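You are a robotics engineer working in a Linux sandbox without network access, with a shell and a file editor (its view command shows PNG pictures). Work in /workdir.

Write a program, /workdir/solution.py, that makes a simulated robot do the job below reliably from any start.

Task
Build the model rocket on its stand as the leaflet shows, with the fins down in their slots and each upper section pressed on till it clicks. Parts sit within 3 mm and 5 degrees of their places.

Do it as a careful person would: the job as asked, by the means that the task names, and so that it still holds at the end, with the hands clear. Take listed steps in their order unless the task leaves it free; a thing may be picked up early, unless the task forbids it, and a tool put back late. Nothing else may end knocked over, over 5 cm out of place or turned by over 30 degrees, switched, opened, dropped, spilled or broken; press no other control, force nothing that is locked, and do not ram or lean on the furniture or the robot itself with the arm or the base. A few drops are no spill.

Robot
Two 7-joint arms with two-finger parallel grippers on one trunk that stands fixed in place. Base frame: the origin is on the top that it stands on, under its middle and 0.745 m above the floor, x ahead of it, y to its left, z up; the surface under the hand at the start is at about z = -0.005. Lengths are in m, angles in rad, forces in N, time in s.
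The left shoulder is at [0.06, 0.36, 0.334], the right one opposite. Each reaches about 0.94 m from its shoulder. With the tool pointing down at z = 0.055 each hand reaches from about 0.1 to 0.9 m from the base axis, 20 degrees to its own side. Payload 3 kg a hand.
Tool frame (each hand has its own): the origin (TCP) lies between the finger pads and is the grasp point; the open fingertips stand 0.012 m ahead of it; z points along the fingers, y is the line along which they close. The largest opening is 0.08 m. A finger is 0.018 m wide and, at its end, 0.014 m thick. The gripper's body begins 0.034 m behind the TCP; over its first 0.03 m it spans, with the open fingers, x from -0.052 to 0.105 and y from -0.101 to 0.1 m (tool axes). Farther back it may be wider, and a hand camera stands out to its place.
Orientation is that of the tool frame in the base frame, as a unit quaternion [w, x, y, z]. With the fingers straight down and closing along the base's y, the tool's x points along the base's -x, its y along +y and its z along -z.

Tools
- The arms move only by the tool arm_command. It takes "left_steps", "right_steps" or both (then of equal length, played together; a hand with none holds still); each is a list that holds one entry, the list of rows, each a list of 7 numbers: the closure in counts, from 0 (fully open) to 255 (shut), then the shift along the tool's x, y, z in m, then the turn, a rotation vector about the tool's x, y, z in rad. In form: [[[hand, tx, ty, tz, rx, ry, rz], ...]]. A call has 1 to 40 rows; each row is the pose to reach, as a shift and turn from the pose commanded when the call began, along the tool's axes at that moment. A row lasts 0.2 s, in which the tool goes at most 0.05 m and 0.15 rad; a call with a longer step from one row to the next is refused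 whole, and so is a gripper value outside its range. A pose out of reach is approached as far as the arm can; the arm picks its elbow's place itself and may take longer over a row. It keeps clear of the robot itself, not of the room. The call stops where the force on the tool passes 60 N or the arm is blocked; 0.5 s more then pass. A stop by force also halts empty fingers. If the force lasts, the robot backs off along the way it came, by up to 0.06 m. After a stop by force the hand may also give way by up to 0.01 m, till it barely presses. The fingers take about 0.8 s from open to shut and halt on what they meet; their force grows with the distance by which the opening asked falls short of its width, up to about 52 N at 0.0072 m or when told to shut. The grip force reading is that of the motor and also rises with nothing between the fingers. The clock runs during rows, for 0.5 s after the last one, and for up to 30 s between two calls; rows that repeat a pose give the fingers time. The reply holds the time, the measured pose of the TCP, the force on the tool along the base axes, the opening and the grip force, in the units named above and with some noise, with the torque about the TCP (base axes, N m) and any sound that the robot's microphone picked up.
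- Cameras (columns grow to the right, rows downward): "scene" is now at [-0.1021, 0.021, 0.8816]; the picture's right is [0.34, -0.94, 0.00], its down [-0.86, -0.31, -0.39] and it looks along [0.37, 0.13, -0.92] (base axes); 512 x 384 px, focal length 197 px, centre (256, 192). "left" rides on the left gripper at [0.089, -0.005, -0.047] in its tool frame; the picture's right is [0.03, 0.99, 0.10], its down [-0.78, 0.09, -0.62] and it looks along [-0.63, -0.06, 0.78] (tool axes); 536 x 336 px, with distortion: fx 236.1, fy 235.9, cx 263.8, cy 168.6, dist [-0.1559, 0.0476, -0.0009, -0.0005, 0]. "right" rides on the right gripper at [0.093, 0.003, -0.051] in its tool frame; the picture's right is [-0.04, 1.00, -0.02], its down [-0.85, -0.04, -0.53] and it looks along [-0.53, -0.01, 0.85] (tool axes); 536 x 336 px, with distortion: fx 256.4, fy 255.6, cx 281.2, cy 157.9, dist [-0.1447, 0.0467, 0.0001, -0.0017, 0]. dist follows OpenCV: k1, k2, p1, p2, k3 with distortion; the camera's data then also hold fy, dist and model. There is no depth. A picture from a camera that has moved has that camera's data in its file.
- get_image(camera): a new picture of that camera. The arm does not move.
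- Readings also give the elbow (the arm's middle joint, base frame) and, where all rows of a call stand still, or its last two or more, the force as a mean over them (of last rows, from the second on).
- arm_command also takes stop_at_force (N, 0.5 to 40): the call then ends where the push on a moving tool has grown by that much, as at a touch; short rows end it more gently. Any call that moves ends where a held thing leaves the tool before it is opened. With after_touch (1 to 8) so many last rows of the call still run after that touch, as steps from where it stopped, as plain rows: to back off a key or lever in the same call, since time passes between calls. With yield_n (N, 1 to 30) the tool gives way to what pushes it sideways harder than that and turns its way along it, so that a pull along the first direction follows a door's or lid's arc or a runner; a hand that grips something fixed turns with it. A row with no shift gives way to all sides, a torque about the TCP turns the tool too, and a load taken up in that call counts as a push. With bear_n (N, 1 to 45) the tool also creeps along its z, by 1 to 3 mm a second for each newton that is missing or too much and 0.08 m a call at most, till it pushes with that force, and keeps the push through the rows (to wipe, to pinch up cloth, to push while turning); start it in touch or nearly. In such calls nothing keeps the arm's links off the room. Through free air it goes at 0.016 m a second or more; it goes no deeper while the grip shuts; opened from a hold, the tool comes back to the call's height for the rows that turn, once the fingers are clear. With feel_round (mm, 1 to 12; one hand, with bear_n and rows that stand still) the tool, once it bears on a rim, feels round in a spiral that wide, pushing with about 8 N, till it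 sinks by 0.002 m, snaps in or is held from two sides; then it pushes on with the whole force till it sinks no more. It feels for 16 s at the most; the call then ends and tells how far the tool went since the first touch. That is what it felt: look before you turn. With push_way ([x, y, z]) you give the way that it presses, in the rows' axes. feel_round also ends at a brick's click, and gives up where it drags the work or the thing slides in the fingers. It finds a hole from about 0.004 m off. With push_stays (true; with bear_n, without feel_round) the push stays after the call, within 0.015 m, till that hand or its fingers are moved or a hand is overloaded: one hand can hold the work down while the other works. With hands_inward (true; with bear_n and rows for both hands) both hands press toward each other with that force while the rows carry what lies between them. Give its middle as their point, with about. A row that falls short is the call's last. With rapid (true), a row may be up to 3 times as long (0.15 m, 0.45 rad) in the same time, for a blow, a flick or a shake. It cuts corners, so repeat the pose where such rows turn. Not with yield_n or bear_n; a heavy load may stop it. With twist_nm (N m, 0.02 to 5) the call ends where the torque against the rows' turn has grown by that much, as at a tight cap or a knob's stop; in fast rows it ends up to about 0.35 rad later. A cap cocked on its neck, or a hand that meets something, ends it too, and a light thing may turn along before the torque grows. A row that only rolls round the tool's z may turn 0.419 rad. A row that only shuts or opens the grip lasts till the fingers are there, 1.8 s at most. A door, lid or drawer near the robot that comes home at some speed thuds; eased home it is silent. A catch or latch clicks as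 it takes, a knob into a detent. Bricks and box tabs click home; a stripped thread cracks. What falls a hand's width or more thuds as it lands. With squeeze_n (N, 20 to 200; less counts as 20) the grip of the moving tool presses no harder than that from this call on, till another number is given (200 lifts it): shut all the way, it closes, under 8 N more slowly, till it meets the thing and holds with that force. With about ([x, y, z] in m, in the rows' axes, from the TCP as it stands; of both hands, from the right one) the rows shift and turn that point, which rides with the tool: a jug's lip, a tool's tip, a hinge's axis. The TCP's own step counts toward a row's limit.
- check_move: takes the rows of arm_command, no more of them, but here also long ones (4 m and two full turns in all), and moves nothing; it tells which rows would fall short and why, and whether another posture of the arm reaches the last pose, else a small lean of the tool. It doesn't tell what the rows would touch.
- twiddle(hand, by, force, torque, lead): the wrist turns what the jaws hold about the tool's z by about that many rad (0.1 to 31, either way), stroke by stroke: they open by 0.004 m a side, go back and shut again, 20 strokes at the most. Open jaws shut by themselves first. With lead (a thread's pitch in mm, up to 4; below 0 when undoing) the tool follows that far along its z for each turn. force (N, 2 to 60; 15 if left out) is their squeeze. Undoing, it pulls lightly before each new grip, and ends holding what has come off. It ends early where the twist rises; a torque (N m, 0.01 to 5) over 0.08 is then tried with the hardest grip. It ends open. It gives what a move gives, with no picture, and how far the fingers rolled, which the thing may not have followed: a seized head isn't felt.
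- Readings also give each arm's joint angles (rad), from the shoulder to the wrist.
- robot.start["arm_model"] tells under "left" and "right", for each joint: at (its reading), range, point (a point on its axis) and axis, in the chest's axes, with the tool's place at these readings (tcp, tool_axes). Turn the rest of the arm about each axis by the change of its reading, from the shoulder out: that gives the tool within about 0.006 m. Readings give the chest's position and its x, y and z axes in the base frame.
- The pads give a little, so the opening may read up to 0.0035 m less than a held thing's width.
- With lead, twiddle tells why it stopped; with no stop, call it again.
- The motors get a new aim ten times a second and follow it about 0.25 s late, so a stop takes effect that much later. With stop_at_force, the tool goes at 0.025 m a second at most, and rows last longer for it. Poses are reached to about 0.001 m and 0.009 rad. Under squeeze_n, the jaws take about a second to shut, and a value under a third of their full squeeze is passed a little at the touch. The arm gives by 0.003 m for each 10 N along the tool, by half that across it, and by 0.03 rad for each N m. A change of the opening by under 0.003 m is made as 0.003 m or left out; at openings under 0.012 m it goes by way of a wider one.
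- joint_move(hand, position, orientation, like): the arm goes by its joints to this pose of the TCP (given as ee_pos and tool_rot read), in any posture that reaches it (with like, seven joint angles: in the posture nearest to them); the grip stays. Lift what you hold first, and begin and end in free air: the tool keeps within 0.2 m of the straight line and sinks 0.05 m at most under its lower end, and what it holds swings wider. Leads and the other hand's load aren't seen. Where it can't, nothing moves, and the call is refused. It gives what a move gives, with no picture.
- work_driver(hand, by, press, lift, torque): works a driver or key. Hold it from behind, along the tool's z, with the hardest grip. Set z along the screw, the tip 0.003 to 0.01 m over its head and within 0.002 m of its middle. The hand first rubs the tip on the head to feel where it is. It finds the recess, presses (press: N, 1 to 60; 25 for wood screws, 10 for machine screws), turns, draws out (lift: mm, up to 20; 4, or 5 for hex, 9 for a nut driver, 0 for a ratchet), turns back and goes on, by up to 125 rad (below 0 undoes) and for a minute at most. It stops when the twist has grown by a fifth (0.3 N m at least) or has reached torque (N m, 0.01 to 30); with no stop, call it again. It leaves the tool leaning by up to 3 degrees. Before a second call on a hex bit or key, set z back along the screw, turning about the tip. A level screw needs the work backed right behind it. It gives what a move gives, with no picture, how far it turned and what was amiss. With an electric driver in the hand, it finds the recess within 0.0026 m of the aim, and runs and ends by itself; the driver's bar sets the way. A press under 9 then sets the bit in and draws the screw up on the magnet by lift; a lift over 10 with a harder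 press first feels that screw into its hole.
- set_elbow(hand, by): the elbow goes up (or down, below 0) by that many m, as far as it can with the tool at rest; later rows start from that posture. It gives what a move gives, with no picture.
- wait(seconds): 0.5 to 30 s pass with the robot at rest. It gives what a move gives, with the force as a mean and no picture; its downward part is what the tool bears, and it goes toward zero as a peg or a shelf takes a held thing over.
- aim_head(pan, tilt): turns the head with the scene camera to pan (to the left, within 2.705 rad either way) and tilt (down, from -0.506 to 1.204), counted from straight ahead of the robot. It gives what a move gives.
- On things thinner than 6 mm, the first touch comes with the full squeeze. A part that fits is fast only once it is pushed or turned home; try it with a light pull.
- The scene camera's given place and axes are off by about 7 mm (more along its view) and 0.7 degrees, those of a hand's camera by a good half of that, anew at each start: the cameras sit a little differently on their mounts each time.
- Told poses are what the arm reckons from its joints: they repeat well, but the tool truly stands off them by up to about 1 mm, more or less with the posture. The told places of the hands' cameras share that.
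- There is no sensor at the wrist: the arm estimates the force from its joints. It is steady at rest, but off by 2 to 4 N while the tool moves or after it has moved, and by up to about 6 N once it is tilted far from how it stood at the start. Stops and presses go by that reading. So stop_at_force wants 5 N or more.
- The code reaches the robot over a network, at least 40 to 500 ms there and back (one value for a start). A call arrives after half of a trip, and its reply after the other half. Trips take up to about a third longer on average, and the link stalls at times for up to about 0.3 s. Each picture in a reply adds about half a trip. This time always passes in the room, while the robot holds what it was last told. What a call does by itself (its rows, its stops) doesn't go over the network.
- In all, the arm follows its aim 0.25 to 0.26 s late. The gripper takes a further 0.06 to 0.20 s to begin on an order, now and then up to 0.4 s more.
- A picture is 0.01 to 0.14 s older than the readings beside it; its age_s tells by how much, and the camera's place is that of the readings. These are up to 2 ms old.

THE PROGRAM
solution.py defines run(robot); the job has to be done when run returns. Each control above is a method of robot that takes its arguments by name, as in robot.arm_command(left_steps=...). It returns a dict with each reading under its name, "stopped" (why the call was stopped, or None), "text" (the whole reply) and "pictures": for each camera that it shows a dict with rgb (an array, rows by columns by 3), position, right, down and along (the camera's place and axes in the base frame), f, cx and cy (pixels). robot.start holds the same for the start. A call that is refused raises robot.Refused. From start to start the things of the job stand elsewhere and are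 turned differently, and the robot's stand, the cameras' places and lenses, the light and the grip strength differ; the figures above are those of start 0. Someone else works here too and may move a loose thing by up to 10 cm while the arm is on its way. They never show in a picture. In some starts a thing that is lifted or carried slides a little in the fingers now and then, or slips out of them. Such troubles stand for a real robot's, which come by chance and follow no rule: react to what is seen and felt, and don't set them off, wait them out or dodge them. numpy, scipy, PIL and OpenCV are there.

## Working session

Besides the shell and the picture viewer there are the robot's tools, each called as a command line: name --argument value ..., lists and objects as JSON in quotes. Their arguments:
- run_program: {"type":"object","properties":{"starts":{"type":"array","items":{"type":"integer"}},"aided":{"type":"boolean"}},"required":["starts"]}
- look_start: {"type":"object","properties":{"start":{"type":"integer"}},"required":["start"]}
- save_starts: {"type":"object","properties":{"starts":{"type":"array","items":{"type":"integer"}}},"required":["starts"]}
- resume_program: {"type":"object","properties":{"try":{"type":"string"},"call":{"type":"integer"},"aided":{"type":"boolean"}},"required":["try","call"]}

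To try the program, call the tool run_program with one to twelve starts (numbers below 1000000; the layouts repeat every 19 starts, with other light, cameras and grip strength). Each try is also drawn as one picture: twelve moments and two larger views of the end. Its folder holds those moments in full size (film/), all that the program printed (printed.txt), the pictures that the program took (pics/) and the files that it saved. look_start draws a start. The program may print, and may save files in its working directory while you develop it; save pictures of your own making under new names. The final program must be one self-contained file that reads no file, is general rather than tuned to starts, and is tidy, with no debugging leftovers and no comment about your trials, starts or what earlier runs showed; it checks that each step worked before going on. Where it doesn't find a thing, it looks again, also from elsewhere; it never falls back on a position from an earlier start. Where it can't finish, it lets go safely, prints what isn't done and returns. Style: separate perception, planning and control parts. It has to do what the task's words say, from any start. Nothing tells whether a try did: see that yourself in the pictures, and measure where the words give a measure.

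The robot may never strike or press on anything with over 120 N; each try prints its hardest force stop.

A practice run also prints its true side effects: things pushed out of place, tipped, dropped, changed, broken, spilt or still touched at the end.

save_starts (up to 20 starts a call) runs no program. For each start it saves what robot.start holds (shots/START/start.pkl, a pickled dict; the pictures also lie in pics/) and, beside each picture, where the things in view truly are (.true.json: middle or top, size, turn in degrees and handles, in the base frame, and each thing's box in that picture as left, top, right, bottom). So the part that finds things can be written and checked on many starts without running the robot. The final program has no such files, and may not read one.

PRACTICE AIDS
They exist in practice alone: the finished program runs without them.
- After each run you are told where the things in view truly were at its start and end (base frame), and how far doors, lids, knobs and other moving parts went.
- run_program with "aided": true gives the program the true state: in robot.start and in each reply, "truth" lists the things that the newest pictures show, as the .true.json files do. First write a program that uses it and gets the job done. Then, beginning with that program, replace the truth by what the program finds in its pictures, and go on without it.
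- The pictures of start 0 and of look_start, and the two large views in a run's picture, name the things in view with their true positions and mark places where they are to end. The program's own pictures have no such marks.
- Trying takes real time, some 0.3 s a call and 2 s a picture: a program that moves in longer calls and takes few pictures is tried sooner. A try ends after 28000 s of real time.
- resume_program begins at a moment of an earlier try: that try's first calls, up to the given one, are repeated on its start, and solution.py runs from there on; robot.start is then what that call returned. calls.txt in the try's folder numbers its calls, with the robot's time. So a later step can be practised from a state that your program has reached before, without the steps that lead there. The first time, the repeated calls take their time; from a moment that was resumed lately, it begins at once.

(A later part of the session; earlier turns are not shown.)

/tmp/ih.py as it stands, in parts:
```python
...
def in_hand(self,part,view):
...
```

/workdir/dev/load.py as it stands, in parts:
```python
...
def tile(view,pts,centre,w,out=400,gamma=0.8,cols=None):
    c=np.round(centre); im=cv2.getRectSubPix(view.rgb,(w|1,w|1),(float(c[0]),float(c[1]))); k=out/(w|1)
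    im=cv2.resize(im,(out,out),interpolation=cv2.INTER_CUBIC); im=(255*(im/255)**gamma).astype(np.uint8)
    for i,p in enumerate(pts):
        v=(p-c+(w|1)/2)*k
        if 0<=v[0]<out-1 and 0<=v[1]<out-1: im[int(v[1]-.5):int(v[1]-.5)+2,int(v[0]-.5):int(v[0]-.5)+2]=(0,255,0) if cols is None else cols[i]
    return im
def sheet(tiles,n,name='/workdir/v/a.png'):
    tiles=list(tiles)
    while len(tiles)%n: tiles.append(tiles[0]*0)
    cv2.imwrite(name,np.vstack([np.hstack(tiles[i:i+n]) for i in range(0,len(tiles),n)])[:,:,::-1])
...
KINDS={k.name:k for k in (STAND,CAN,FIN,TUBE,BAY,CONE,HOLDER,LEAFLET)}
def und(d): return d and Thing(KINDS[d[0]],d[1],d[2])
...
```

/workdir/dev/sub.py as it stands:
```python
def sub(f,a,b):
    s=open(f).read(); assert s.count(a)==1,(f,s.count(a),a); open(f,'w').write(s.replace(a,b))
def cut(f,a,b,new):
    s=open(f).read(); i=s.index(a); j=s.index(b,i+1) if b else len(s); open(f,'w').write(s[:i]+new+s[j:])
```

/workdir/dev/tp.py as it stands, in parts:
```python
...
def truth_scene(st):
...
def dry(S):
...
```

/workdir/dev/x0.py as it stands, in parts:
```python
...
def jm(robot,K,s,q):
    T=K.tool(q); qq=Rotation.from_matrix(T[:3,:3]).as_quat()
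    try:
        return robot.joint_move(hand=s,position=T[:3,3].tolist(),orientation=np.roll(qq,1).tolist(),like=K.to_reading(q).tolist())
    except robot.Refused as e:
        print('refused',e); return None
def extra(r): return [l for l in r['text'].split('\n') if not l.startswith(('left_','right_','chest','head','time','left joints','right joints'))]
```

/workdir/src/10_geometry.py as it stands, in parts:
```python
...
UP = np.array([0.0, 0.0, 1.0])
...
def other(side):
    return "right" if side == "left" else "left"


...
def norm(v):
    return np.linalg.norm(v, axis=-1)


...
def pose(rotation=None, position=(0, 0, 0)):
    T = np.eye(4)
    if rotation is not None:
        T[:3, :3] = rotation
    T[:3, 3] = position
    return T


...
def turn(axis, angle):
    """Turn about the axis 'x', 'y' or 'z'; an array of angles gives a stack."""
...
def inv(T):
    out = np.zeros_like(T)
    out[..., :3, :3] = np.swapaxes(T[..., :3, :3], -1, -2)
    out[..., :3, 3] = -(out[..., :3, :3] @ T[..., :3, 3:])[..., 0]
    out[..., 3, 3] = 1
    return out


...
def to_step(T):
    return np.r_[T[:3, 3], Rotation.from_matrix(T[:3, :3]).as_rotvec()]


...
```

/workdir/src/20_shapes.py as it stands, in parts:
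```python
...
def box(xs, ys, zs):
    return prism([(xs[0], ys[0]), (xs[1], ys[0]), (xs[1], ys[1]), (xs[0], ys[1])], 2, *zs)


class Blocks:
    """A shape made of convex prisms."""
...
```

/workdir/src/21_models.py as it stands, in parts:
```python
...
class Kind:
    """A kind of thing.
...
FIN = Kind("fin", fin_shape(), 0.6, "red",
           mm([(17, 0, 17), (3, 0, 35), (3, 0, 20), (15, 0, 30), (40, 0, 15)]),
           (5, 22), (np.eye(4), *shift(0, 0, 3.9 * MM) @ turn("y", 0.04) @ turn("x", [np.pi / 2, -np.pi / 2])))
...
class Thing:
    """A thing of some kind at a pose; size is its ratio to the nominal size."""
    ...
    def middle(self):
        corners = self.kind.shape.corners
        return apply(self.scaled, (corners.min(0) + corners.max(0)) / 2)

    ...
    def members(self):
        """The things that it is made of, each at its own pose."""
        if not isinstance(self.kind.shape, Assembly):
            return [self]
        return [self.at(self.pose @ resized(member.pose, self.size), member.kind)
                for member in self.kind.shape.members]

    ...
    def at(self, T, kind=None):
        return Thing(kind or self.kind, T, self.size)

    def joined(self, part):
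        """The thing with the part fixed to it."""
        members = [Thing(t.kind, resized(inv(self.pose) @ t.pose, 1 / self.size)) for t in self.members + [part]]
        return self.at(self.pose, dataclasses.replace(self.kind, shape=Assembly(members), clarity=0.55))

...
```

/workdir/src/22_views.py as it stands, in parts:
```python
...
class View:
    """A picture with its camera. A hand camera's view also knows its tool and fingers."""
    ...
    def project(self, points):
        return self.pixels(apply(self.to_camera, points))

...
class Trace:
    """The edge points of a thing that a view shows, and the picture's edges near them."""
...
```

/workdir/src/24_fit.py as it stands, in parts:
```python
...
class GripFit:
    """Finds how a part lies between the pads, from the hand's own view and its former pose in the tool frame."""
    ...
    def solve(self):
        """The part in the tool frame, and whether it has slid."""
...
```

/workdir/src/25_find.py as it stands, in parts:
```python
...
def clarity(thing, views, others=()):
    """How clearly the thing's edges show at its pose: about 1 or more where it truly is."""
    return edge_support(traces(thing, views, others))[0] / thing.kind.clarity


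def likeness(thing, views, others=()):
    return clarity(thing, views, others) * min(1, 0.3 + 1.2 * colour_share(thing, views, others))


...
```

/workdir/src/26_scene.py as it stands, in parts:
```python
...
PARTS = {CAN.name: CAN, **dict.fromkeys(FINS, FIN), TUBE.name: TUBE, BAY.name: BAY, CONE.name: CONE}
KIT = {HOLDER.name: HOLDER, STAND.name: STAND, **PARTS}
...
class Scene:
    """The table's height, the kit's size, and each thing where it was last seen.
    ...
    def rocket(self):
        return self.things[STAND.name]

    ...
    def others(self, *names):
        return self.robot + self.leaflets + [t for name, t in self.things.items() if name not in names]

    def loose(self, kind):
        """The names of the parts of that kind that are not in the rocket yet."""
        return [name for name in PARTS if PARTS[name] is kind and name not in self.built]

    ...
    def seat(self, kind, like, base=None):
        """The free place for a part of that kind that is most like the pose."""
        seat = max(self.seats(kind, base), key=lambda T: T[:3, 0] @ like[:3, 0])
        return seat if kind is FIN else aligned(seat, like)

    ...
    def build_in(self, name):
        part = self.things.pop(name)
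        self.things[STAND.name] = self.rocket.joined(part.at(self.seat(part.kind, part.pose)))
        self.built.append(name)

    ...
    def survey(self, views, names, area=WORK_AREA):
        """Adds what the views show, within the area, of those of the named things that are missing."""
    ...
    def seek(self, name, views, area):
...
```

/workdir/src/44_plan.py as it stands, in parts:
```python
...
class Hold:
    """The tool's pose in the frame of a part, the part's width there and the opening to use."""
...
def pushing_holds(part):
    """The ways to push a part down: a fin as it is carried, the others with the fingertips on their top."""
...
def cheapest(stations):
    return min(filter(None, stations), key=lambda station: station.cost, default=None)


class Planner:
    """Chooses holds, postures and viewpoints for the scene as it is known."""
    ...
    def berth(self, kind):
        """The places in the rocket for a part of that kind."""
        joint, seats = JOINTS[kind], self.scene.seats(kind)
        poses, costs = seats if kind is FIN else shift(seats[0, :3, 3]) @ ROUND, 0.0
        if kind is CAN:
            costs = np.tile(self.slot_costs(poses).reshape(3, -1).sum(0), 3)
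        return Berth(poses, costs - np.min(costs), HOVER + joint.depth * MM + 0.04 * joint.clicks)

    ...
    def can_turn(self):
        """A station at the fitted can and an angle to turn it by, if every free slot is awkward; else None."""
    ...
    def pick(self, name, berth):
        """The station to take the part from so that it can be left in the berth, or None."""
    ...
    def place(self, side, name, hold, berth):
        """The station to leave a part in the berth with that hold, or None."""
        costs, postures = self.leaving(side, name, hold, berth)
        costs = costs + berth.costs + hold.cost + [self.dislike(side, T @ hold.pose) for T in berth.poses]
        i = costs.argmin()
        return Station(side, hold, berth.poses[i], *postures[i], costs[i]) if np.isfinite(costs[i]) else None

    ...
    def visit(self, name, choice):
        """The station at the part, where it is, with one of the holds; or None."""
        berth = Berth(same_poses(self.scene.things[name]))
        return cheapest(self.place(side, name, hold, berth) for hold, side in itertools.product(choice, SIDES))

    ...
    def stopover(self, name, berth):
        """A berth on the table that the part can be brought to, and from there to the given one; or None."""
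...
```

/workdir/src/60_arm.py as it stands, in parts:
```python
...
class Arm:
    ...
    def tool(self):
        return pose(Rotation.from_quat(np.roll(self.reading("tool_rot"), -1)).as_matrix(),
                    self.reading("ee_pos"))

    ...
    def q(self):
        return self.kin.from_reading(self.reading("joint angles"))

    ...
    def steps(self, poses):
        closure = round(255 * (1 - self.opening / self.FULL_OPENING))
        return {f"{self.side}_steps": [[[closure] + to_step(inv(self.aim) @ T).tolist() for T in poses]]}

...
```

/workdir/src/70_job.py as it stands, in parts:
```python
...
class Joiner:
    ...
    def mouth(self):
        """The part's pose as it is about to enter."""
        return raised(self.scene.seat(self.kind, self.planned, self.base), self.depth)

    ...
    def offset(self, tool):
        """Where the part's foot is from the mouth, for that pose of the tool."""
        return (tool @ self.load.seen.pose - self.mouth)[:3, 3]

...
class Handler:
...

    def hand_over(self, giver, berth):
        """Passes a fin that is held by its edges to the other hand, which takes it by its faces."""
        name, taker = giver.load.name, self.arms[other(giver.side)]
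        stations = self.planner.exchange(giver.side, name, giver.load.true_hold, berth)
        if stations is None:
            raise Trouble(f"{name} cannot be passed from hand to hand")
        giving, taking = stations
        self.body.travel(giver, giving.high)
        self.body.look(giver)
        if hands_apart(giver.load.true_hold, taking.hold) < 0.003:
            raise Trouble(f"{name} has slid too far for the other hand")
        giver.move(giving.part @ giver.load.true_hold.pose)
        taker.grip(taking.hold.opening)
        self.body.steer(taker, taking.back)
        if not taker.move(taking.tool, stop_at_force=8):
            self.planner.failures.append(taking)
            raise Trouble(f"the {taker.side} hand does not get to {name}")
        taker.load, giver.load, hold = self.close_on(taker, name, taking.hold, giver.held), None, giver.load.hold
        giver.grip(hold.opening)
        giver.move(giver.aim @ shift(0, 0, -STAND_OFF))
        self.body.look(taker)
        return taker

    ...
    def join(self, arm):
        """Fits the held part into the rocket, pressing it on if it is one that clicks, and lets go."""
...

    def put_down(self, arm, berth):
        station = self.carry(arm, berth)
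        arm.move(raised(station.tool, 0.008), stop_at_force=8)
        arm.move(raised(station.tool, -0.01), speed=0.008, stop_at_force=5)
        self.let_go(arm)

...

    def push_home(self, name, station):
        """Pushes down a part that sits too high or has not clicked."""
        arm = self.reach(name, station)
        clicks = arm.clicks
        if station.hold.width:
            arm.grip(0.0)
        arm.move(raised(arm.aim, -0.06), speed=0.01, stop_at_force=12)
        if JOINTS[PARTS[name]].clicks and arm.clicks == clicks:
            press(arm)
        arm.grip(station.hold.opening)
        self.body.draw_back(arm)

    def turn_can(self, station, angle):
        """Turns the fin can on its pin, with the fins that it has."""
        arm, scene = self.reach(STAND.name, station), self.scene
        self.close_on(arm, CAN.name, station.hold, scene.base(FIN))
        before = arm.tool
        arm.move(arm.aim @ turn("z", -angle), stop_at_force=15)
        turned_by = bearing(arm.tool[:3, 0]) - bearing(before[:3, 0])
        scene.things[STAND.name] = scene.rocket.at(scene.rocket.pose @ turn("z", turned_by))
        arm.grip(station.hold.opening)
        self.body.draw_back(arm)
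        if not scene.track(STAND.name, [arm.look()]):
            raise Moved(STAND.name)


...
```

```bash
cd /workdir && cat dev/trace.py dev/x0.py dev/load.py dev/sub.py dev/tp.py dev/tq.py dev/th.py dev/t8.py; cat /tmp/m.py
```

```text
# development-only logging
import traceback
LOG=[]; TILES=[]; EVENTS=[]; NOW={}; VIEWS=[]; HOPS=[]
_print=print
def say(*a): _print('%6.1f'%NOW.get('t',0),*a)
def print(*a): EVENTS.append('%.0f '%NOW.get('t',0)+' '.join(map(str,a))); say('>>>',*a)
def wrapm(cls,name):
    def deco(f):
        old=getattr(cls,name); setattr(cls,name,lambda self,*a,**k: f(old,self,*a,**k))
    return deco
def mmv(v): return (np.asarray(v)*1000).round(1).tolist()
def dump(t): return (t.kind.name,t.pose,t.size)
def addtile(th,views,others,label):
    for v in views[-1:]:
        p=Trace(v,th,others).pixels; c=v.project(th.corners).clip([0,0],v.size)
        im=tile(v,p[::2],(c.min(0)+c.max(0))/2,int(np.ptp(c,axis=0).max()+50),300,.7)
        cv2.putText(im,'%d %s'%(len(LOG),label),(2,14),0,.45,(255,255,0),1); TILES.append(im)
def record(what,scene,name,views,before,after):
    LOG.append(dict(what=what,name=name,views=[v.number for v in views],screens=[[dump(t) for t in v.screens[1:]] for v in views],before=before and dump(before),after=after and dump(after),things={n:dump(t) for n,t in scene.things.items()},built=list(scene.built),floor=scene.floor,size=scene.size,leaflets=[dump(t) for t in scene.leaflets],t=NOW['t']))
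@wrapm(Arm,'note')
def _(old,self,r):
    NOW['t']=r['time_s']; NOW['n']=NOW.get('n',0)+1; out=old(self,r)
    x=[l[:200] for l in extra(r) if 'changed by as much' not in l and not l.startswith('truth')]
    if x: say('   reply',NOW['n'],x)
    if any('heard' in l and 'snap' not in l for l in x): EVENTS.append('%.0f %s'%(NOW['t'],[l for l in x if 'heard' in l]))
    return out
@wrapm(Arm,'reaches')
def _(old,self,*g):
    NOW['n']+=1; t=self.robot.check_move(**self.steps(g))['text']
    if 'fall short' in t: say('   check',t[:250])
    return 'fall short' not in t
@wrapm(Arm,'hop')
def _(old,self,q):
    q0=self.q; jm=self.robot.joint_move
    class R:
        Refused=self.robot.Refused
        def joint_move(**k):
            try: return jm(**k)
            except R.Refused as e: say('   why',str(e)[:300]); raise
        wait=self.robot.wait
    robot,self.robot=self.robot,R
    try: out=old(self,q)
    finally: self.robot=robot
    HOPS.append((self.side,q0,q,self.q,out,NOW['t']))
    if not out: say('   REFUSED hop',self.side,self.q,q); EVENTS.append('%.0f refused'%NOW['t'])
    elif abs(self.q-q).max()>.3: say('   hop dev',self.side,self.q,q)
    return out
@wrapm(Arm,'look')
def _(old,self):
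    v=old(self); v.number=len(VIEWS); VIEWS.append(v); NOW['n']+=1; return v
@wrapm(Scene,'track')
def _(old,self,name,views):
    b=self.things[name]; out=old(self,name,views); a=self.things[name]; o=self.others(name)
    say('track',len(LOG),name,out,mmv(a.middle-b.middle),np.degrees(to_step(a.pose@inv(b.pose))[3:]).round(1).tolist(),'like %.2f'%likeness(a,views,o))
    addtile(a,views,o,'track '+name); record('track',self,name,views,b,a); return out
@wrapm(Scene,'gauge')
def _(old,self,views):
    b=(self.floor,self.size); t=self.things['stand']; old(self,views); say('gauge',np.round(b,4),'->','%.4f %.4f'%(self.floor,self.size),self.things['stand'].middle); record('gauge',self,'stand',views,t,self.things['stand'])
@wrapm(Scene,'survey')
def _(old,self,views,*a):
    b=set(self.things); record('survey',self,None,views,None,None); LOG[-1].update(lost={n:dump(t) for n,t in self.lost.items()},area=a); old(self,views,*a); say('survey',len(LOG)-1,len(views),{n:t.middle.round(3).tolist() for n,t in self.things.items() if n not in b},'missing',[n for n in KIT if n not in self.things])
@wrapm(Scene,'on_rocket')
def _(old,self,name,views):
    out=old(self,name,views); o=self.others(name)
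    say('on_rocket',len(LOG),name,out and ('h %.1f like %.2f'%(out[1]*1000,likeness(out[0],views,o)),mmv((out[0].pose-self.seat(out[0].kind,out[0].pose))[:2,3])))
    addtile(out[0] if out else self.things[name],views,o,'seat '+name); record('on_rocket',self,name,views,None,out and out[0]); return out
@wrapm(Scene,'in_hand')
def _(old,self,part,view):
    a,slid=old(self,part,view); w=a.at(view.tool@a.pose); o=self.others()
    say('in_hand',len(LOG),part.kind.name,'SLID' if slid else '',mmv((a.pose-part.pose)[:3,3]),np.degrees(to_step(a.pose@inv(part.pose))[3:]).round(1).tolist(),'clar %.2f'%clarity(w,[view],o),'w',view.opening)
    if slid: EVENTS.append('%.0f slid %s %s'%(NOW['t'],part.kind.name,mmv(to_step(a.pose@inv(part.pose))[[0,2,4]])))
    addtile(w,[view],o,'hand'); record('in_hand',self,part.kind.name,[view],part,a); return a,slid
@wrapm(Builder,'choose')
def _(old,self,kind):
    t=time.process_time(); n,s,b=old(self,kind); say('=== CHOOSE call',NOW['n'],n,s.side,'lean %.0f hold %.1f cost %.1f'%(np.degrees(np.arctan2(-s.hold.pose[0,2],-s.hold.pose[2,2])),s.hold.cost,s.cost),b.base,'%.0fs'%(time.process_time()-t)); return n,s,b
@wrapm(Joiner,'miss_in_touch')
def _(old,self):
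    b=self.offset(self.arm.tool); m=old(self); NOW['pecks']=NOW.get('pecks',0)+1; say('  peck',mmv(b),'seen',mmv(self.offset(self.arm.tool)),'miss',mmv(m@self.mouth[:3,:3])); return m
@wrapm(Joiner,'enter')
def _(old,self):
    NOW['pecks']=0
    try: old(self); say('  entered',mmv(self.offset(self.arm.tool)@self.mouth[:3,:3]))
    finally: NOW.setdefault('P',[]).append(NOW['pecks'])
@wrapm(Joiner,'lower')
def _(old,self):
    old(self); say('  lowered',mmv(self.offset(self.arm.tool)+UP*self.depth))
@wrapm(Arm,'move')
def _(old,self,*g,**k):
    out=old(self,*g,**k)
    if not out and k.get('stop_at_force') not in (6,11): say('   stop',k,mmv((self.tool-g[-1])[:3,3]),self.force)
    return out
_run=run
def run(robot):
    t=time.process_time()
    try: _run(robot)
    except Exception: EVENTS.append(traceback.format_exc()[-900:]); traceback.print_exc()
    for i in range(0,len(TILES),24): sheet(TILES[i:i+24],6,f'fit{i//24}.jpg')
    pickle.dump(dict(log=LOG,hops=HOPS,views=[dict(pic=dict(v.picture,rgb=cv2.imencode('.png',v.rgb)[1]),tool=v.tool,pose=v.pose,opening=v.opening) for v in VIEWS]),open('log.pkl','wb'))
    _print('\n'*2500); _print('t %.0f cpu %.0f calls %d pics %d pecks %s'%(NOW['t'],time.process_time()-t,NOW['n'],len(VIEWS),NOW.get('P'))); _print('\n'.join(EVENTS[-14:]))
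import pickle,time
np.set_printoptions(precision=3,suppress=True,linewidth=200)
def rp(r,s):
    q=r[s+'_tool_rot']; return pose(Rotation.from_quat(q[1:]+q[:1]).as_matrix(),r[s+'_ee_pos'])
def jm(robot,K,s,q):
    T=K.tool(q); qq=Rotation.from_matrix(T[:3,:3]).as_quat()
    try:
        return robot.joint_move(hand=s,position=T[:3,3].tolist(),orientation=np.roll(qq,1).tolist(),like=K.to_reading(q).tolist())
    except robot.Refused as e:
        print('refused',e); return None
def extra(r): return [l for l in r['text'].split('\n') if not l.startswith(('left_','right_','chest','head','time','left joints','right joints'))]
import sys,glob,pickle,time,os
for f in sorted(glob.glob('/workdir/src/*.py')): exec(compile(open(f).read(),f,'exec'))
exec(open('/workdir/dev/x0.py').read())
SETS=sorted(glob.glob('/workdir/runs/00[79]_*/data.pkl'))
def tile(view,pts,centre,w,out=400,gamma=0.8,cols=None):
    c=np.round(centre); im=cv2.getRectSubPix(view.rgb,(w|1,w|1),(float(c[0]),float(c[1]))); k=out/(w|1)
    im=cv2.resize(im,(out,out),interpolation=cv2.INTER_CUBIC); im=(255*(im/255)**gamma).astype(np.uint8)
    for i,p in enumerate(pts):
        v=(p-c+(w|1)/2)*k
        if 0<=v[0]<out-1 and 0<=v[1]<out-1: im[int(v[1]-.5):int(v[1]-.5)+2,int(v[0]-.5):int(v[0]-.5)+2]=(0,255,0) if cols is None else cols[i]
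    return im
def sheet(tiles,n,name='/workdir/v/a.png'):
    tiles=list(tiles)
    while len(tiles)%n: tiles.append(tiles[0]*0)
    cv2.imwrite(name,np.vstack([np.hstack(tiles[i:i+n]) for i in range(0,len(tiles),n)])[:,:,::-1])
def dataset(f,tags=None,own=False):
    st=int(f.split('start')[1].split('/')[0]); d=pickle.load(open(f,'rb')); cal=pickle.load(open('/workdir/dev/cal.pkl','rb'))[st]; V=[]
    for e in d:
        if e['side']=='scene': v=View(e['pic'])
        else: v=View(e['pic'],rp(e['read'],e['side']),0.08); v.place(v.told@from_step(cal['cam'][e['side']]))
        v.tag=e['tag']; v.truth=e['truth']
        if tags is None or e['tag'] in tags: V.append(v)
    K=dict(stand=STAND,can=CAN,fin=FIN,tube=TUBE,bay=BAY,cone=CONE,holder=HOLDER)
    return st,V,[Thing(K[k],T@np.diag([1/norm(T[:3,0])]*3+[1]),norm(T[:3,0])) for k,T in cal['objs']],cal
KINDS={k.name:k for k in (STAND,CAN,FIN,TUBE,BAY,CONE,HOLDER,LEAFLET)}
def und(d): return d and Thing(KINDS[d[0]],d[1],d[2])
class Run:
    def __init__(R,name):
        R.name=name; R.d=pickle.load(open(f'/workdir/runs/{name}/log.pkl','rb')); R.log=R.d['log']
    def view(R,i):
        e=R.d['views'][i]; v=View(dict(e['pic'],rgb=cv2.imdecode(e['pic']['rgb'],1)),e['tool'],e['opening']); v.place(e['pose']); return v
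    def views(R,i):
        e=R.log[i]; V=[R.view(j) for j in e['views']]
        for v,s in zip(V,e['screens']): v.screens+=[und(t) for t in s]
        return V
    def scene(R,i):
        e=R.log[i]; S=Scene([(.06,.36,.334),(.06,-.36,.334)]); S.floor,S.size,S.built=e['floor'],e['size'],list(e['built'])
        S.things={n:und(t) for n,t in e['things'].items()}; S.leaflets=[und(t) for t in e['leaflets']]; S.lost={n:und(t) for n,t in e.get('lost',{}).items()}
        if e['what'] in('track','gauge'): S.things[e['name']]=und(e['before'])
        return S
def sub(f,a,b):
    s=open(f).read(); assert s.count(a)==1,(f,s.count(a),a); open(f,'w').write(s.replace(a,b))
def cut(f,a,b,new):
    s=open(f).read(); i=s.index(a); j=s.index(b,i+1) if b else len(s); open(f,'w').write(s[:i]+new+s[j:])
exec(open('/workdir/dev/load.py').read())
import json
KIND={'rocket stand':STAND,'fin can':CAN,'body tube':TUBE,'payload bay':BAY,'nose cone':CONE,'fin holder':HOLDER,'leaflet':LEAFLET}
start=pickle.load(open('/workdir/shots/0/start.pkl','rb')); KINS={s:Kinematics(start,s) for s in SIDES}
def truth_scene(st):
    L=[]
    for f in glob.glob(f'/workdir/shots/{st}/pics/*.true.json'):
        d=json.load(open(f)); L+=d if isinstance(d,list) else d.get('things',d)
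    for f in glob.glob(f'/workdir/runs/00[79]_start{st}/data.pkl'):
        for e in pickle.load(open(f,'rb'))[:10]: L+=e['truth']
    if st==12: L.append(dict(name='fin holder',centre=[.25,-.2,0],size=[.14,.034,.017],yaw=-100,tilt=0))
    T={(t['name'],tuple(t['centre'])):t for t in L}.values()
    s=[t for t in T if t['name']=='rocket stand'][0]; S=Scene([k.shoulder for k in KINS.values()]); S.floor=s['foot_top_z'][0]; S.size=s['size'][0]/.12
    for t in T:
        if t['name'] not in KIND:
            if t['name']!='rocket fin':
                a,b,c=np.array(t['size'])/2; S.clutter.append(Thing(Kind('clutter',Blocks([box((-a,a),(-b,b),(-c,c))],1,[])),shift(t['centre'])@turn('z',np.radians(t['yaw']))))
            continue
        k=KIND[t['name']]; z={HOLDER:t['size'][0]/.14,LEAFLET:t['size'][0]/.42}.get(k,S.size)
        th=at_rest(k,k.rests[0],z); th=th.at(shift(0,0,S.floor)@turn('z',np.radians(t['yaw']-30*(k is CAN)))@th.pose); th=th.at(shift((t['centre']-th.middle)*[1,1,0])@th.pose)
        if k is LEAFLET: S.leaflets.append(th)
        else: S.things[k.name]=th
    for n,i in zip(FINS,(-1,0,1)): S.things[n]=Thing(FIN,slot_in_holder(S.things[HOLDER.name],i,S.size),S.size)
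    return S
def dry(S):
    P=Planner(S,KINS); out=[]
    for n in (CAN.name,*FINS,TUBE.name,BAY.name,CONE.name):
        t=time.time(); b=P.berth(n); p=P.pick(n,b,lambda s,h:0); part=S.things[n]
        if not p:
            r=P.stopover(n,b,lambda s,h:0)
            if r:
                p=P.pick(n,r,lambda s,h:0); out.append('RELAY %s %.1f %s'%(p.side,p.hold.cost,r.poses[0,:2,3].round(2))); part=S.things[n]=part.at(r.poses[0]); p=P.pick(n,b,lambda s,h:0)
        if p:
            h=Hold(inv(part.pose)@p.part@p.hold.pose,p.hold.width,p.hold.opening); q=P.place(p.side,n,h,b); S.things[n]=part.at(q.part)
            out.append('%s %s h%.1f c%.1f %.0fs'%(n[-3:],p.side[0],p.hold.cost,P.last_cost,time.time()-t))
        else: out.append(n[-3:]+' NONE %.0fs'%(time.time()-t)); S.things[n]=part.at(b.poses[0])
        S.built.append(n)
    return out
if __name__=='__main__':
    for st in range(int(sys.argv[1]),19,2): print(st,' | '.join(dry(truth_scene(st))))
__name__='x'; exec(open('/workdir/dev/tp.py').read())
def show(c): return ''.join('.' if not np.isfinite(x) else str(min(9,int(x))) for x in c)
for st in (2,11,13):
    S=truth_scene(st); P=Planner(S,KINS); poses=shift(S.seats(CAN)[0,:3,3])@ROUND
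    b=Berth(poses@shift(mm(JOINTS[FIN].seat)*S.size),depth=.0534*S.size); print(st,{n:t.middle.round(2).tolist() for n,t in S.things.items()})
    H=holds(FIN,S.size); print(len(H))
    for side in SIDES:
        tk=np.array([[P.taking(side,n,h)[0][0] for h in H] for n in FINS])
        C=np.array([h.cost+P.leaving(side,CAN.name,h,b)[0] for h in H]); fl=np.array([h.pose[1,1]<0 for h in H])
        print(' ',side[0],show(C[0]),show(C[~fl].min(0)),show(C[fl].min(0)))
        for t in tk: print('    take',show(t),show((C+t[:,None]).min(0)))
    print(P.fin_costs(poses)[:12].round(1))
print([(round(h.cost,1),round(np.degrees(np.arctan2(-h.pose[0,2],-h.pose[2,2])))) for h in H])
# benchmark of Scene.in_hand: false slides and recovery of made-up slides
exec(open('/workdir/dev/load.py').read())
if len(sys.argv)>3: exec(open(sys.argv[3]).read())
kinds=sys.argv[1].split(','); N=int(sys.argv[2])
cases=[]
for f in sorted(glob.glob('/workdir/runs/01[6-9]*/log.pkl')+glob.glob('/workdir/runs/02*/log.pkl')):
    R=Run(f.split('/')[-2]); bad=False; ref=None
    for i,e in enumerate(R.log):
        if e['what']!='in_hand': continue
        first=R.log[i-1]['what']=='track' and R.log[i-2]['what']=='track' and R.log[i-1]['name']==R.log[i-2]['name']
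        if first: bad=(R.name,i) in(('017_start2',25),('017_start2',24),('017_start2',23)); n=0
        d=to_step(e['after'][1]@inv(e['before'][1])); big=norm(d[:3])>.002 or abs(d[4])>.03
        false=(R.name,i) in(('017_start1',22),('017_start1',130),('017_start2',60))
        if big and not false: bad=True
        n+=1
        if not bad and e['name'] in kinds and (n<5 or n%4==0 or false): cases.append((R,i,'before' if false else 'after'))
        bad|=big
rng=np.random.default_rng(0); print(len(cases),'cases'); cases=[c for k,c in enumerate(cases) if k%max(1,len(cases)//N)==0 or c[2]=='before']
E=[]; t0=time.time(); fp=0; T=[]
for R,i,w in cases:
    S=R.scene(i); v=R.views(i)[0]; ref=und(R.log[i][w]); eye=inv(v.tool)@v.pose
    lean=np.degrees(np.arctan2(-inv(ref.pose)[0,2],-inv(ref.pose)[2,2]))
    a,slid=S.in_hand(und(R.log[i]['before']),v)
    def err(a):
        d=(a.pose-ref.pose)[:3,3]; ray=unit(ref.pose[:3,3]-eye[:3,3]); return np.array([norm(d-ray*(d@ray))*1e3,d@ray*1e3,np.degrees(to_step(a.pose@inv(ref.pose))[4])])
    if slid and (abs(err(a))>[.5,1.5,1.5]).any(): fp+=1; print('FALSE',R.name,i,ref.kind.name,round(lean),err(a))
    for k in range(2):
        P=shift(rng.normal()*.0035,0,rng.normal()*.0035)@turn('y',rng.normal()*.12); b=ref.at(P@ref.pose)
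        a,slid=S.in_hand(b,v); e=err(a); E.append(np.r_[e,lean])
        if (abs(e)>[1,3,3.5]).any():
            print('miss',R.name,i,ref.kind.name,round(lean),slid,err(b).round(1),e.round(1))
            pa=Trace(v,a.at(v.tool@a.pose)).pixels; T.append(tile(v,pa,(v.project(apply(v.tool,[0.012,0,0.012]))[0],235),200,300))
E=np.array(E); print('false',fp,'of',len(cases),'%.2fs'%((time.time()-t0)/3/len(cases)))
for m in (E[:,3]<33,E[:,3]>=33):
    if m.any(): print(m.sum(),'median',np.median(abs(E[m,:3]),0),'90%',np.percentile(abs(E[m,:3]),90,axis=0),'bad',(abs(E[m,:3])>[1,3,3.5]).any(1).sum())
if T: sheet(T[:18],6)
exec(open('/workdir/dev/load.py').read())
for f in SETS[int(sys.argv[1])::2]:
    st,V,T,cal=dataset(f,('raised','survey'))
    def err(t): return min(norm(t.middle-u.middle)*1000+(20*angle_between(t.pose[:3,2],u.pose[:3,2]))+(20*angle_between(t.pose[:3,0],u.pose[:3,0]) if t.kind is FIN else 0) for u in T if u.kind is t.kind)
    t=time.time(); S=Scene([(.06,.36,0),(.06,-.36,0)]); S.leaflets=find_leaflets(S.floor,V,S.robot); S.survey(V); S.clutter=find_clutter(S.floor,V,S.others())
    print(st,'%.0fs dz %.1f ds %.3f'%(time.time()-t,(S.floor-cal['z'])*1000,S.size-cal['s']),len(S.things),{n[-4:]:round(float(err(t)),1) for n,t in S.things.items()},len(S.clutter),[c.middle[:2].round(2).tolist() for c in S.clutter if min(norm(c.middle-t.middle) for t in T)<.12])
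import sys,glob,json,cv2,numpy as np
run=sys.argv[1]; F=sorted(glob.glob(f'/workdir/runs/{run}/pics/*.png'))[3:]
idx=[int(a) for a in sys.argv[2:]]
T=[]
for i in idx:
    im=cv2.imread(F[i]); cv2.putText(im,'%d %s'%(i,F[i].split('/')[-1]),(2,14),0,.5,(0,255,255),1); T.append(im)
while len(T)%3: T.append(T[0]*0)
cv2.imwrite('/workdir/v/a.png',np.vstack([np.hstack(T[i:i+3]) for i in range(0,len(T),3)])); print(len(F))
```

```bash
cd /workdir && cat > dev/trace.py <<'EOF'
# development-only logging
import traceback
TILES=[]; EVENTS=[]; NOW={'t':0,'n':0,'log':0,'views':0,'sheets':0}
_print=print
def say(*a): _print('%6.1f'%NOW.get('t',0),*a,flush=True)
def print(*a): EVENTS.append('%.0f '%NOW.get('t',0)+' '.join(map(str,a))); say('>>>',*a)
def wrapm(cls,name):
    def deco(f):
        old=getattr(cls,name); setattr(cls,name,lambda self,*a,**k: f(old,self,*a,**k))
    return deco
def store(kind,item):
    with open('log.pkl','ab') as f: pickle.dump((kind,item),f)
def mmv(v): return (np.asarray(v)*1000).round(1).tolist()
def dump(t): return (t.kind.name,t.pose,t.size)+(([(m.kind.name,m.pose) for m in t.members[1:]],) if len(t.members)>1 else ())
def flush_tiles():
    if TILES: sheet(TILES,6,'fit%d.jpg'%NOW['sheets']); NOW['sheets']+=1; TILES.clear()
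def addtile(th,views,others,label):
    for v in views[-1:]:
        p=Trace(v,th,others).pixels; c=v.project(th.corners).clip([0,0],v.size)
        im=tile(v,p[::2],(c.min(0)+c.max(0))/2,int(np.ptp(c,axis=0).max()+50),300,.7)
        cv2.putText(im,'%d %s'%(NOW['log'],label),(2,14),0,.45,(255,255,0),1); TILES.append(im)
    if len(TILES)>=24: flush_tiles()
def record(what,scene,name,views,before,after,**more):
    store('log',dict(what=what,name=name,views=[v.number for v in views],screens=[[dump(t) for t in v.screens[1:]] for v in views],before=before and dump(before),after=after and dump(after),things={n:dump(t) for n,t in scene.things.items()},lost={n:dump(t) for n,t in scene.lost.items()},built=list(scene.built),floor=scene.floor,size=scene.size,leaflets=[dump(t) for t in scene.leaflets],clutter=[(t.kind.shape.corners,t.pose) for t in scene.clutter],t=NOW['t'],**more)); NOW['log']+=1
@wrapm(Body,'__init__')
def _(old,self,robot):
    old(self,robot); NOW['body']=self
@wrapm(Arm,'note')
def _(old,self,r):
    NOW['t']=r['time_s']; NOW['n']+=1; out=old(self,r)
    x=[l[:200] for l in extra(r) if 'changed by as much' not in l and not l.startswith('truth')]
    if x: say('   reply',NOW['n'],x)
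    if any('heard' in l and 'snap' not in l for l in x): EVENTS.append('%.0f %s'%(NOW['t'],[l for l in x if 'heard' in l]))
    return out
@wrapm(Arm,'reaches')
def _(old,self,*g):
    NOW['n']+=1; t=self.robot.check_move(**self.steps(g))['text']
    if 'fall short' in t: say('   check',t[:250])
    return 'fall short' not in t
@wrapm(Arm,'hop')
def _(old,self,q):
    q0=self.q; jm=self.robot.joint_move
    class R:
        Refused=self.robot.Refused
        def joint_move(**k):
            try: return jm(**k)
            except R.Refused as e: say('   why',str(e)[:300]); raise
        wait=self.robot.wait
    robot,self.robot=self.robot,R
    try: out=old(self,q)
    finally: self.robot=robot
    store('hops',(self.side,q0,q,self.q,out,NOW['t'],NOW['body'].arms[other(self.side)].q))
    if not out: say('   REFUSED hop',self.side,self.q,q); EVENTS.append('%.0f refused'%NOW['t'])
    elif abs(self.q-q).max()>.3: say('   hop dev',self.side,self.q,q)
    return out
@wrapm(Arm,'look')
def _(old,self):
    real=self.robot; got={}
    class R:
        wait=real.wait
        def get_image(**k): got.update(real.get_image(**k)); NOW['n']+=1; return got
    self.robot=R
    try: v=old(self)
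    finally: self.robot=real
    v.number=NOW['views']; NOW['views']+=1
    store('views',dict(pic=dict(v.picture,rgb=cv2.imencode('.png',v.rgb)[1]),tool=v.tool,pose=v.pose,opening=v.opening,truth=got.get('truth'),t=NOW['t'],side=self.side))
    for t in got.get('truth') or []:
        if t['name']=='rocket stand':
            if 'stand' in NOW and norm(np.subtract(t['centre'],NOW['stand']))>.002: say('   TRUE stand moved',NOW['stand'],t['centre']); EVENTS.append('%.0f TRUE stand moved %s'%(NOW['t'],mmv(np.subtract(t['centre'],NOW['stand']))))
            NOW['stand']=t['centre']
    return v
@wrapm(Scene,'track')
def _(old,self,name,views):
    b=self.things[name]; out=old(self,name,views); a=self.things[name]; o=self.others(name)
    say('track',NOW['log'],name,out,mmv(a.middle-b.middle),np.degrees(to_step(a.pose@inv(b.pose))[3:]).round(1).tolist(),'clar %.2f'%clarity(a,views,o),'pts',[len(Trace(v,a,o).points) for v in views])
    addtile(a,views,o,'track '+name); record('track',self,name,views,b,a); return out
@wrapm(Scene,'gauge')
def _(old,self,views):
    b=(self.floor,self.size); t=self.things['stand']; old(self,views); say('gauge',np.round(b,4),'->','%.4f %.4f'%(self.floor,self.size),self.things['stand'].middle); record('gauge',self,'stand',views,t,self.things['stand'])
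@wrapm(Scene,'survey')
def _(old,self,views,names,*a):
    b=set(self.things); record('survey',self,None,views,None,None,names=list(names),area=a,poses=[v.pose for v in views]); old(self,views,names,*a); say('survey',NOW['log']-1,len(views),{n:t.middle.round(3).tolist() for n,t in self.things.items() if n not in b},'missing',[n for n in names if n not in self.things])
@wrapm(Scene,'on_rocket')
def _(old,self,name,views):
    out=old(self,name,views); o=self.others(name,'stand')
    say('on_rocket',NOW['log'],name,out and ('h %.1f like %.2f'%(out[1]*1000,likeness(out[0],views,o)),mmv((out[0].pose-self.seat(out[0].kind,out[0].pose))[:2,3])))
    addtile(out[0] if out else self.things[name],views,o,'seat '+name); record('on_rocket',self,name,views,None,out and out[0]); return out
@wrapm(GripFit,'solve')
def _(old,self):
    a,slid=old(self); view=self.view; w=a.at(view.tool@a.pose); o=self.others; part=self.former.at(inv(view.tool)@self.former.pose)
    say('in_hand',NOW['log'],part.kind.name,'SLID' if slid else '',mmv((a.pose-part.pose)[:3,3]),np.degrees(to_step(a.pose@inv(part.pose))[3:]).round(1).tolist(),'clar %.2f'%clarity(w,[view],o),'w',view.opening)
    if slid: EVENTS.append('%.0f slid %s %s'%(NOW['t'],part.kind.name,mmv(to_step(a.pose@inv(part.pose))[[0,2,4]])))
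    addtile(w,[view],o,'hand'); record('in_hand',NOW['body'].scene,part.kind.name,[view],part,a); return a,slid
@wrapm(Builder,'step')
def _(old,self,kind,*a):
    say('=== STEP call',NOW['n'],kind.name); return old(self,kind,*a)
@wrapm(Handler,'reach')
def _(old,self,name,s):
    say('--- reach call',NOW['n'],name,s.side,'lean %.0f hold %.1f cost %.1f'%(np.degrees(np.arctan2(-s.hold.pose[0,2],-s.hold.pose[2,2])),s.hold.cost,s.cost),'edges' if s.hold.by_edges else ''); return old(self,name,s)
for _n in ('put_down','hand_over','push_home','turn_can'):
    @wrapm(Handler,_n)
    def _(old,self,*a):
        say('---',old.__name__,'call',NOW['n']); EVENTS.append('%.0f %s'%(NOW['t'],old.__name__)); return old(self,*a)
@wrapm(Joiner,'miss_in_touch')
def _(old,self):
    b=self.offset(self.arm.tool); m=old(self); NOW['pecks']=NOW.get('pecks',0)+1; say('  peck',mmv(b),'seen',mmv(self.offset(self.arm.tool)),'miss',mmv(m@self.mouth[:3,:3])); return m
@wrapm(Joiner,'enter')
def _(old,self):
    NOW['pecks']=0
    try: old(self); say('  entered',mmv(self.offset(self.arm.tool)@self.mouth[:3,:3]))
    finally: NOW.setdefault('P',[]).append(NOW['pecks'])
@wrapm(Joiner,'lower')
def _(old,self):
    old(self); say('  lowered',mmv(self.offset(self.arm.tool)+UP*self.depth))
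@wrapm(Arm,'move')
def _(old,self,*g,**k):
    out=old(self,*g,**k)
    if not out and k.get('stop_at_force') not in (6,11): say('   stop',k,mmv((self.tool-g[-1])[:3,3]),self.force)
    return out
_run=run
def run(robot):
    t=time.process_time()
    try: _run(robot)
    except Exception: EVENTS.append(traceback.format_exc()[-900:]); traceback.print_exc()
    flush_tiles()
    import resource
    _print('\n'*2500); _print('t %.0f cpu %.0f calls %d pics %d pecks %s mem %d'%(NOW['t'],time.process_time()-t,NOW['n'],NOW['views'],NOW.get('P'),resource.getrusage(0).ru_maxrss/1000)); _print('\n'.join(EVENTS[-14:]))
EOF
python - <<'EOF'
import sys; sys.path.insert(0,'/workdir/dev')
from sub import *
cut('/workdir/dev/load.py','def und(d)',None,'''def und(d):
    t=d and Thing(KINDS[d[0]],d[1],d[2])
    for k,T in d[3] if d and len(d)>3 else []: t=t.joined(Thing(KINDS[k],T,d[2]))
    return t
class Run:
    def __init__(R,name):
        R.name=name; f=open(f'/workdir/runs/{name}/log.pkl','rb'); R.d=pickle.load(f); R.old=isinstance(R.d,dict)
        if not R.old:
            f.seek(0); R.d=collections.defaultdict(list)
            try:
                while True: k,e=pickle.load(f); R.d[k].append(e)
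            except EOFError: pass
            for e in R.d['log']:
                for j,T in zip(e['views'],e.get('poses',[])): R.d['views'][j]['pose']=T
        R.log=R.d['log']
    def view(R,i):
        e=R.d['views'][i]; v=View(dict(e['pic'],rgb=cv2.imdecode(e['pic']['rgb'],1)),e['tool'],e['opening']); v.place(e['pose']); v.truth=e.get('truth'); return v
    def views(R,i):
        e=R.log[i]; V=[R.view(j) for j in e['views']]
        for v,s in zip(V,e['screens']): v.screens+=[und(t) for t in s]
        return V
    def scene(R,i):
        e=R.log[i]; S=Scene([(.06,.36,.334),(.06,-.36,.334)]); S.floor,S.size,S.built=e['floor'],e['size'],list(e['built'])
        S.things={n:und(t) for n,t in e['things'].items()}; S.leaflets=[und(t) for t in e['leaflets']]; S.lost={n:und(t) for n,t in e.get('lost',{}).items()}
        S.clutter=[Thing(Kind('clutter',Blocks([box(*zip(c.min(0),c.max(0)))],1.0,[])),T) for c,T in e.get('clutter',[])]
        if e['what'] in('track','gauge'): S.things[e['name']]=und(e['before'])
        if R.old and 'stand' in S.things:
            B,S.built=[n for n in S.built if n!='stand'],[]
            for n in B:
                if n in S.things: S.build_in(n)
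        return S
''')
cut('/workdir/dev/tp.py','def dry(S)',None,'''def dry(S):
    P=Planner(S,KINS); out=[]
    for kind in PARTS.values():
        t=time.time()
        for _ in range(3):
            st=kind is FIN and P.can_turn()
            if not st: break
            out.append('TURN %s %.0f'%(st[0].side[0],np.degrees(st[1]))); S.things['stand']=S.rocket.at(S.rocket.pose@turn('z',st[1]))
        b=P.berth(kind); c={P.pick(n,b):n for n in S.loose(kind)}; p=cheapest(c); n=c[p]; part=S.things[n]
        if not p:
            r=P.stopover(n,b)
            if r:
                p=P.pick(n,r); out.append('RELAY %s %.1f %s'%(p.side,p.hold.cost,r.poses[0,:2,3].round(2))); part=S.things[n]=part.at(r.poses[0]); p=P.pick(n,b)
        if p:
            h=Hold(inv(part.pose)@p.part@p.hold.pose,p.hold.width,p.hold.opening); q=P.place(p.side,n,h,b); S.things[n]=part.at(q.part)
            push=P.visit(n,pushing_holds(S.things[n]))
            out.append('%s %s h%.1f c%.1f%s %.0fs'%(n[-3:],p.side[0],p.hold.cost,p.cost,'' if push else ' nopush',time.time()-t))
        else: out.append(n[-3:]+' NONE %.0fs'%(time.time()-t)); S.things[n]=part.at(b.poses[0])
        S.build_in(n)
    return out
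if __name__=='__main__':
    for st in range(int(sys.argv[1]),19,2): print(st,' | '.join(dry(truth_scene(st))),flush=True)
''')
sub('/workdir/dev/t8.py','S.survey(V)','S.survey(V,KIT)')
s=open('/workdir/dev/th.py').read().replace("S.in_hand(und(R.log[i]['before']),v)","GripFit(und(R.log[i]['before']),v,S.others()).solve()").replace("S.in_hand(b,v)","GripFit(b,v,S.others()).solve()"); open('/workdir/dev/th.py','w').write(s)
EOF
export OMP_NUM_THREADS=1 OPENBLAS_NUM_THREADS=1
(python dev/tp.py 0 > /tmp/a0 2>&1 & python dev/tp.py 1 > /tmp/a1 2>&1; wait; cat /tmp/a0 /tmp/a1)
```

```text
0 can r h0.0 c0.1 1s | n 1 r h0.0 c1.1 1s | n 2 r h0.0 c1.6 1s | n 3 r h0.0 c2.9 1s | ube r h0.8 c1.9 0s | bay l h0.0 c0.2 0s | one r h1.8 c3.4 1s
2 can r h0.9 c1.7 2s | n 3 r h0.6 c3.6 2s | n 2 r h0.6 c4.7 2s | RELAY left 0.3 [ 0.41 -0.07] | n 1 r h0.9 c2.1 1s | ube r h2.3 c3.7 0s | bay r h0.0 c0.6 0s | one l h0.3 c0.9 0s
4 can r h0.6 c1.4 1s | n 3 l h0.0 c0.6 1s | n 2 l h0.0 c1.3 1s | n 1 l h0.0 c1.5 0s | ube r h0.0 c0.1 0s | bay r h0.3 c0.6 0s | one r h0.3 c0.6 0s
6 can l h0.6 c0.9 1s | n 3 l h0.0 c1.5 1s | n 2 l h0.3 c2.2 1s | n 1 r h0.3 c2.5 1s | ube r h1.4 c2.6 0s | bay r h0.7 c1.8 0s | one l h0.0 c1.1 0s
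8 can r h0.9 c1.7 1s | n 2 l h0.0 c1.0 1s | n 1 l h0.0 c1.3 1s | n 3 l h0.0 c3.0 1s | ube l h0.0 c0.2 0s | bay r h0.0 c0.7 0s | one r h0.3 c0.6 0s
10 can l h0.9 c1.4 1s | n 3 l h0.0 c1.0 1s | n 2 l h0.3 c1.4 1s | n 1 l h0.3 c1.8 0s | ube r h0.0 c0.6 0s | bay r h0.9 c2.0 0s | one r h2.4 c4.4 1s
12 can r h0.3 c0.8 1s | n 2 l h0.0 c0.7 1s | n 1 l h0.0 c1.0 1s | n 3 l h0.0 c2.9 1s | ube r h0.0 c0.5 0s | bay r h0.6 c2.7 1s | one r h0.0 c0.7 0s
14 can r h0.0 c0.6 1s | n 3 l h0.3 c1.5 1s | n 2 l h0.6 c2.3 1s | RELAY right 1.1 [0.18 0.18] | n 1 r h0.3 c1.1 2s | ube r h0.3 c1.7 1s | bay r h0.6 c1.2 0s | one r h0.6 c1.3 0s
16 can l h0.3 c0.5 1s | n 2 l h0.0 c0.9 1s | n 3 l h0.0 c0.9 0s | n 1 l h0.3 c1.7 0s | ube l h0.0 c0.1 0s | bay r h0.3 c1.0 0s | one r h0.6 c1.0 0s
18 can r h0.0 c0.6 1s | n 2 l h0.0 c0.5 1s | n 1 l h0.0 c0.5 0s | n 3 l h0.3 c1.4 0s | ube r h0.0 c0.4 0s | bay l h0.6 c1.3 0s | one r h0.0 c0.4 0s
1 can l h0.9 c1.9 nopush 2s | n 2 l h0.6 c3.3 2s | n 1 l h0.0 c4.1 1s | n 3 l h0.7 c8.4 nopush 1s | ube l h0.3 c0.6 0s | bay l h0.0 c0.3 0s | one l h0.6 c1.9 0s
3 can r h0.0 c0.1 1s | n 1 r h0.6 c2.3 2s | n 2 l h0.3 c2.6 1s | n 3 r h0.6 c3.8 1s | ube l h0.0 c0.1 0s | bay l h0.0 c1.1 0s | one r h0.0 c0.6 0s
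5 can l h0.9 c2.0 2s | n 2 l h0.0 c0.9 1s | n 3 l h0.3 c1.0 1s | n 1 l h0.3 c1.4 0s | ube l h0.0 c1.5 0s | bay r h0.0 c0.3 0s | one r h0.3 c0.7 0s
7 can r h0.9 c2.2 1s | n 1 r h0.0 c1.4 1s | n 2 r h0.0 c2.8 1s | n 3 l h0.6 c3.1 1s | ube r h1.0 c1.7 0s | bay r h0.0 c0.1 0s | one r h0.0 c1.2 0s
9 can l h0.9 c1.8 1s | n 3 r h0.3 c2.3 1s | n 2 r h0.3 c2.6 1s | n 1 l h0.6 c3.1 1s | ube r h0.3 c1.6 0s | bay r h0.9 c2.4 0s | one l h0.0 c0.5 0s
11 can l h0.3 c3.1 2s | n 3 l h0.3 c1.4 1s | n 2 l h0.3 c1.9 1s | n 1 l h0.9 c3.8 1s | ube l h0.0 c0.5 0s | bay l h0.3 c0.8 0s | one r h0.6 c1.2 0s
13 can l h0.9 c1.9 2s | n 3 l h0.0 c0.8 1s | n 2 l h0.3 c1.5 1s | n 1 NONE 2s | ube r h0.3 c1.9 nopush 0s | bay l h0.0 c0.6 nopush 0s | one l h0.3 c2.0 nopush 0s
15 can l h0.6 c1.0 1s | n 3 l h0.0 c0.5 1s | n 2 l h0.0 c0.7 1s | n 1 l h0.3 c1.1 0s | ube r h0.6 c2.2 0s | bay r h0.0 c0.2 0s | one r h0.6 c1.6 0s
17 can l h0.6 c0.8 1s | n 1 l h0.0 c1.0 1s | n 2 l h0.0 c1.2 1s | n 3 l h0.0 c4.1 1s | ube r h0.3 c1.9 0s | bay l h1.8 c4.2 1s | one r h0.7 c1.8 0s
```

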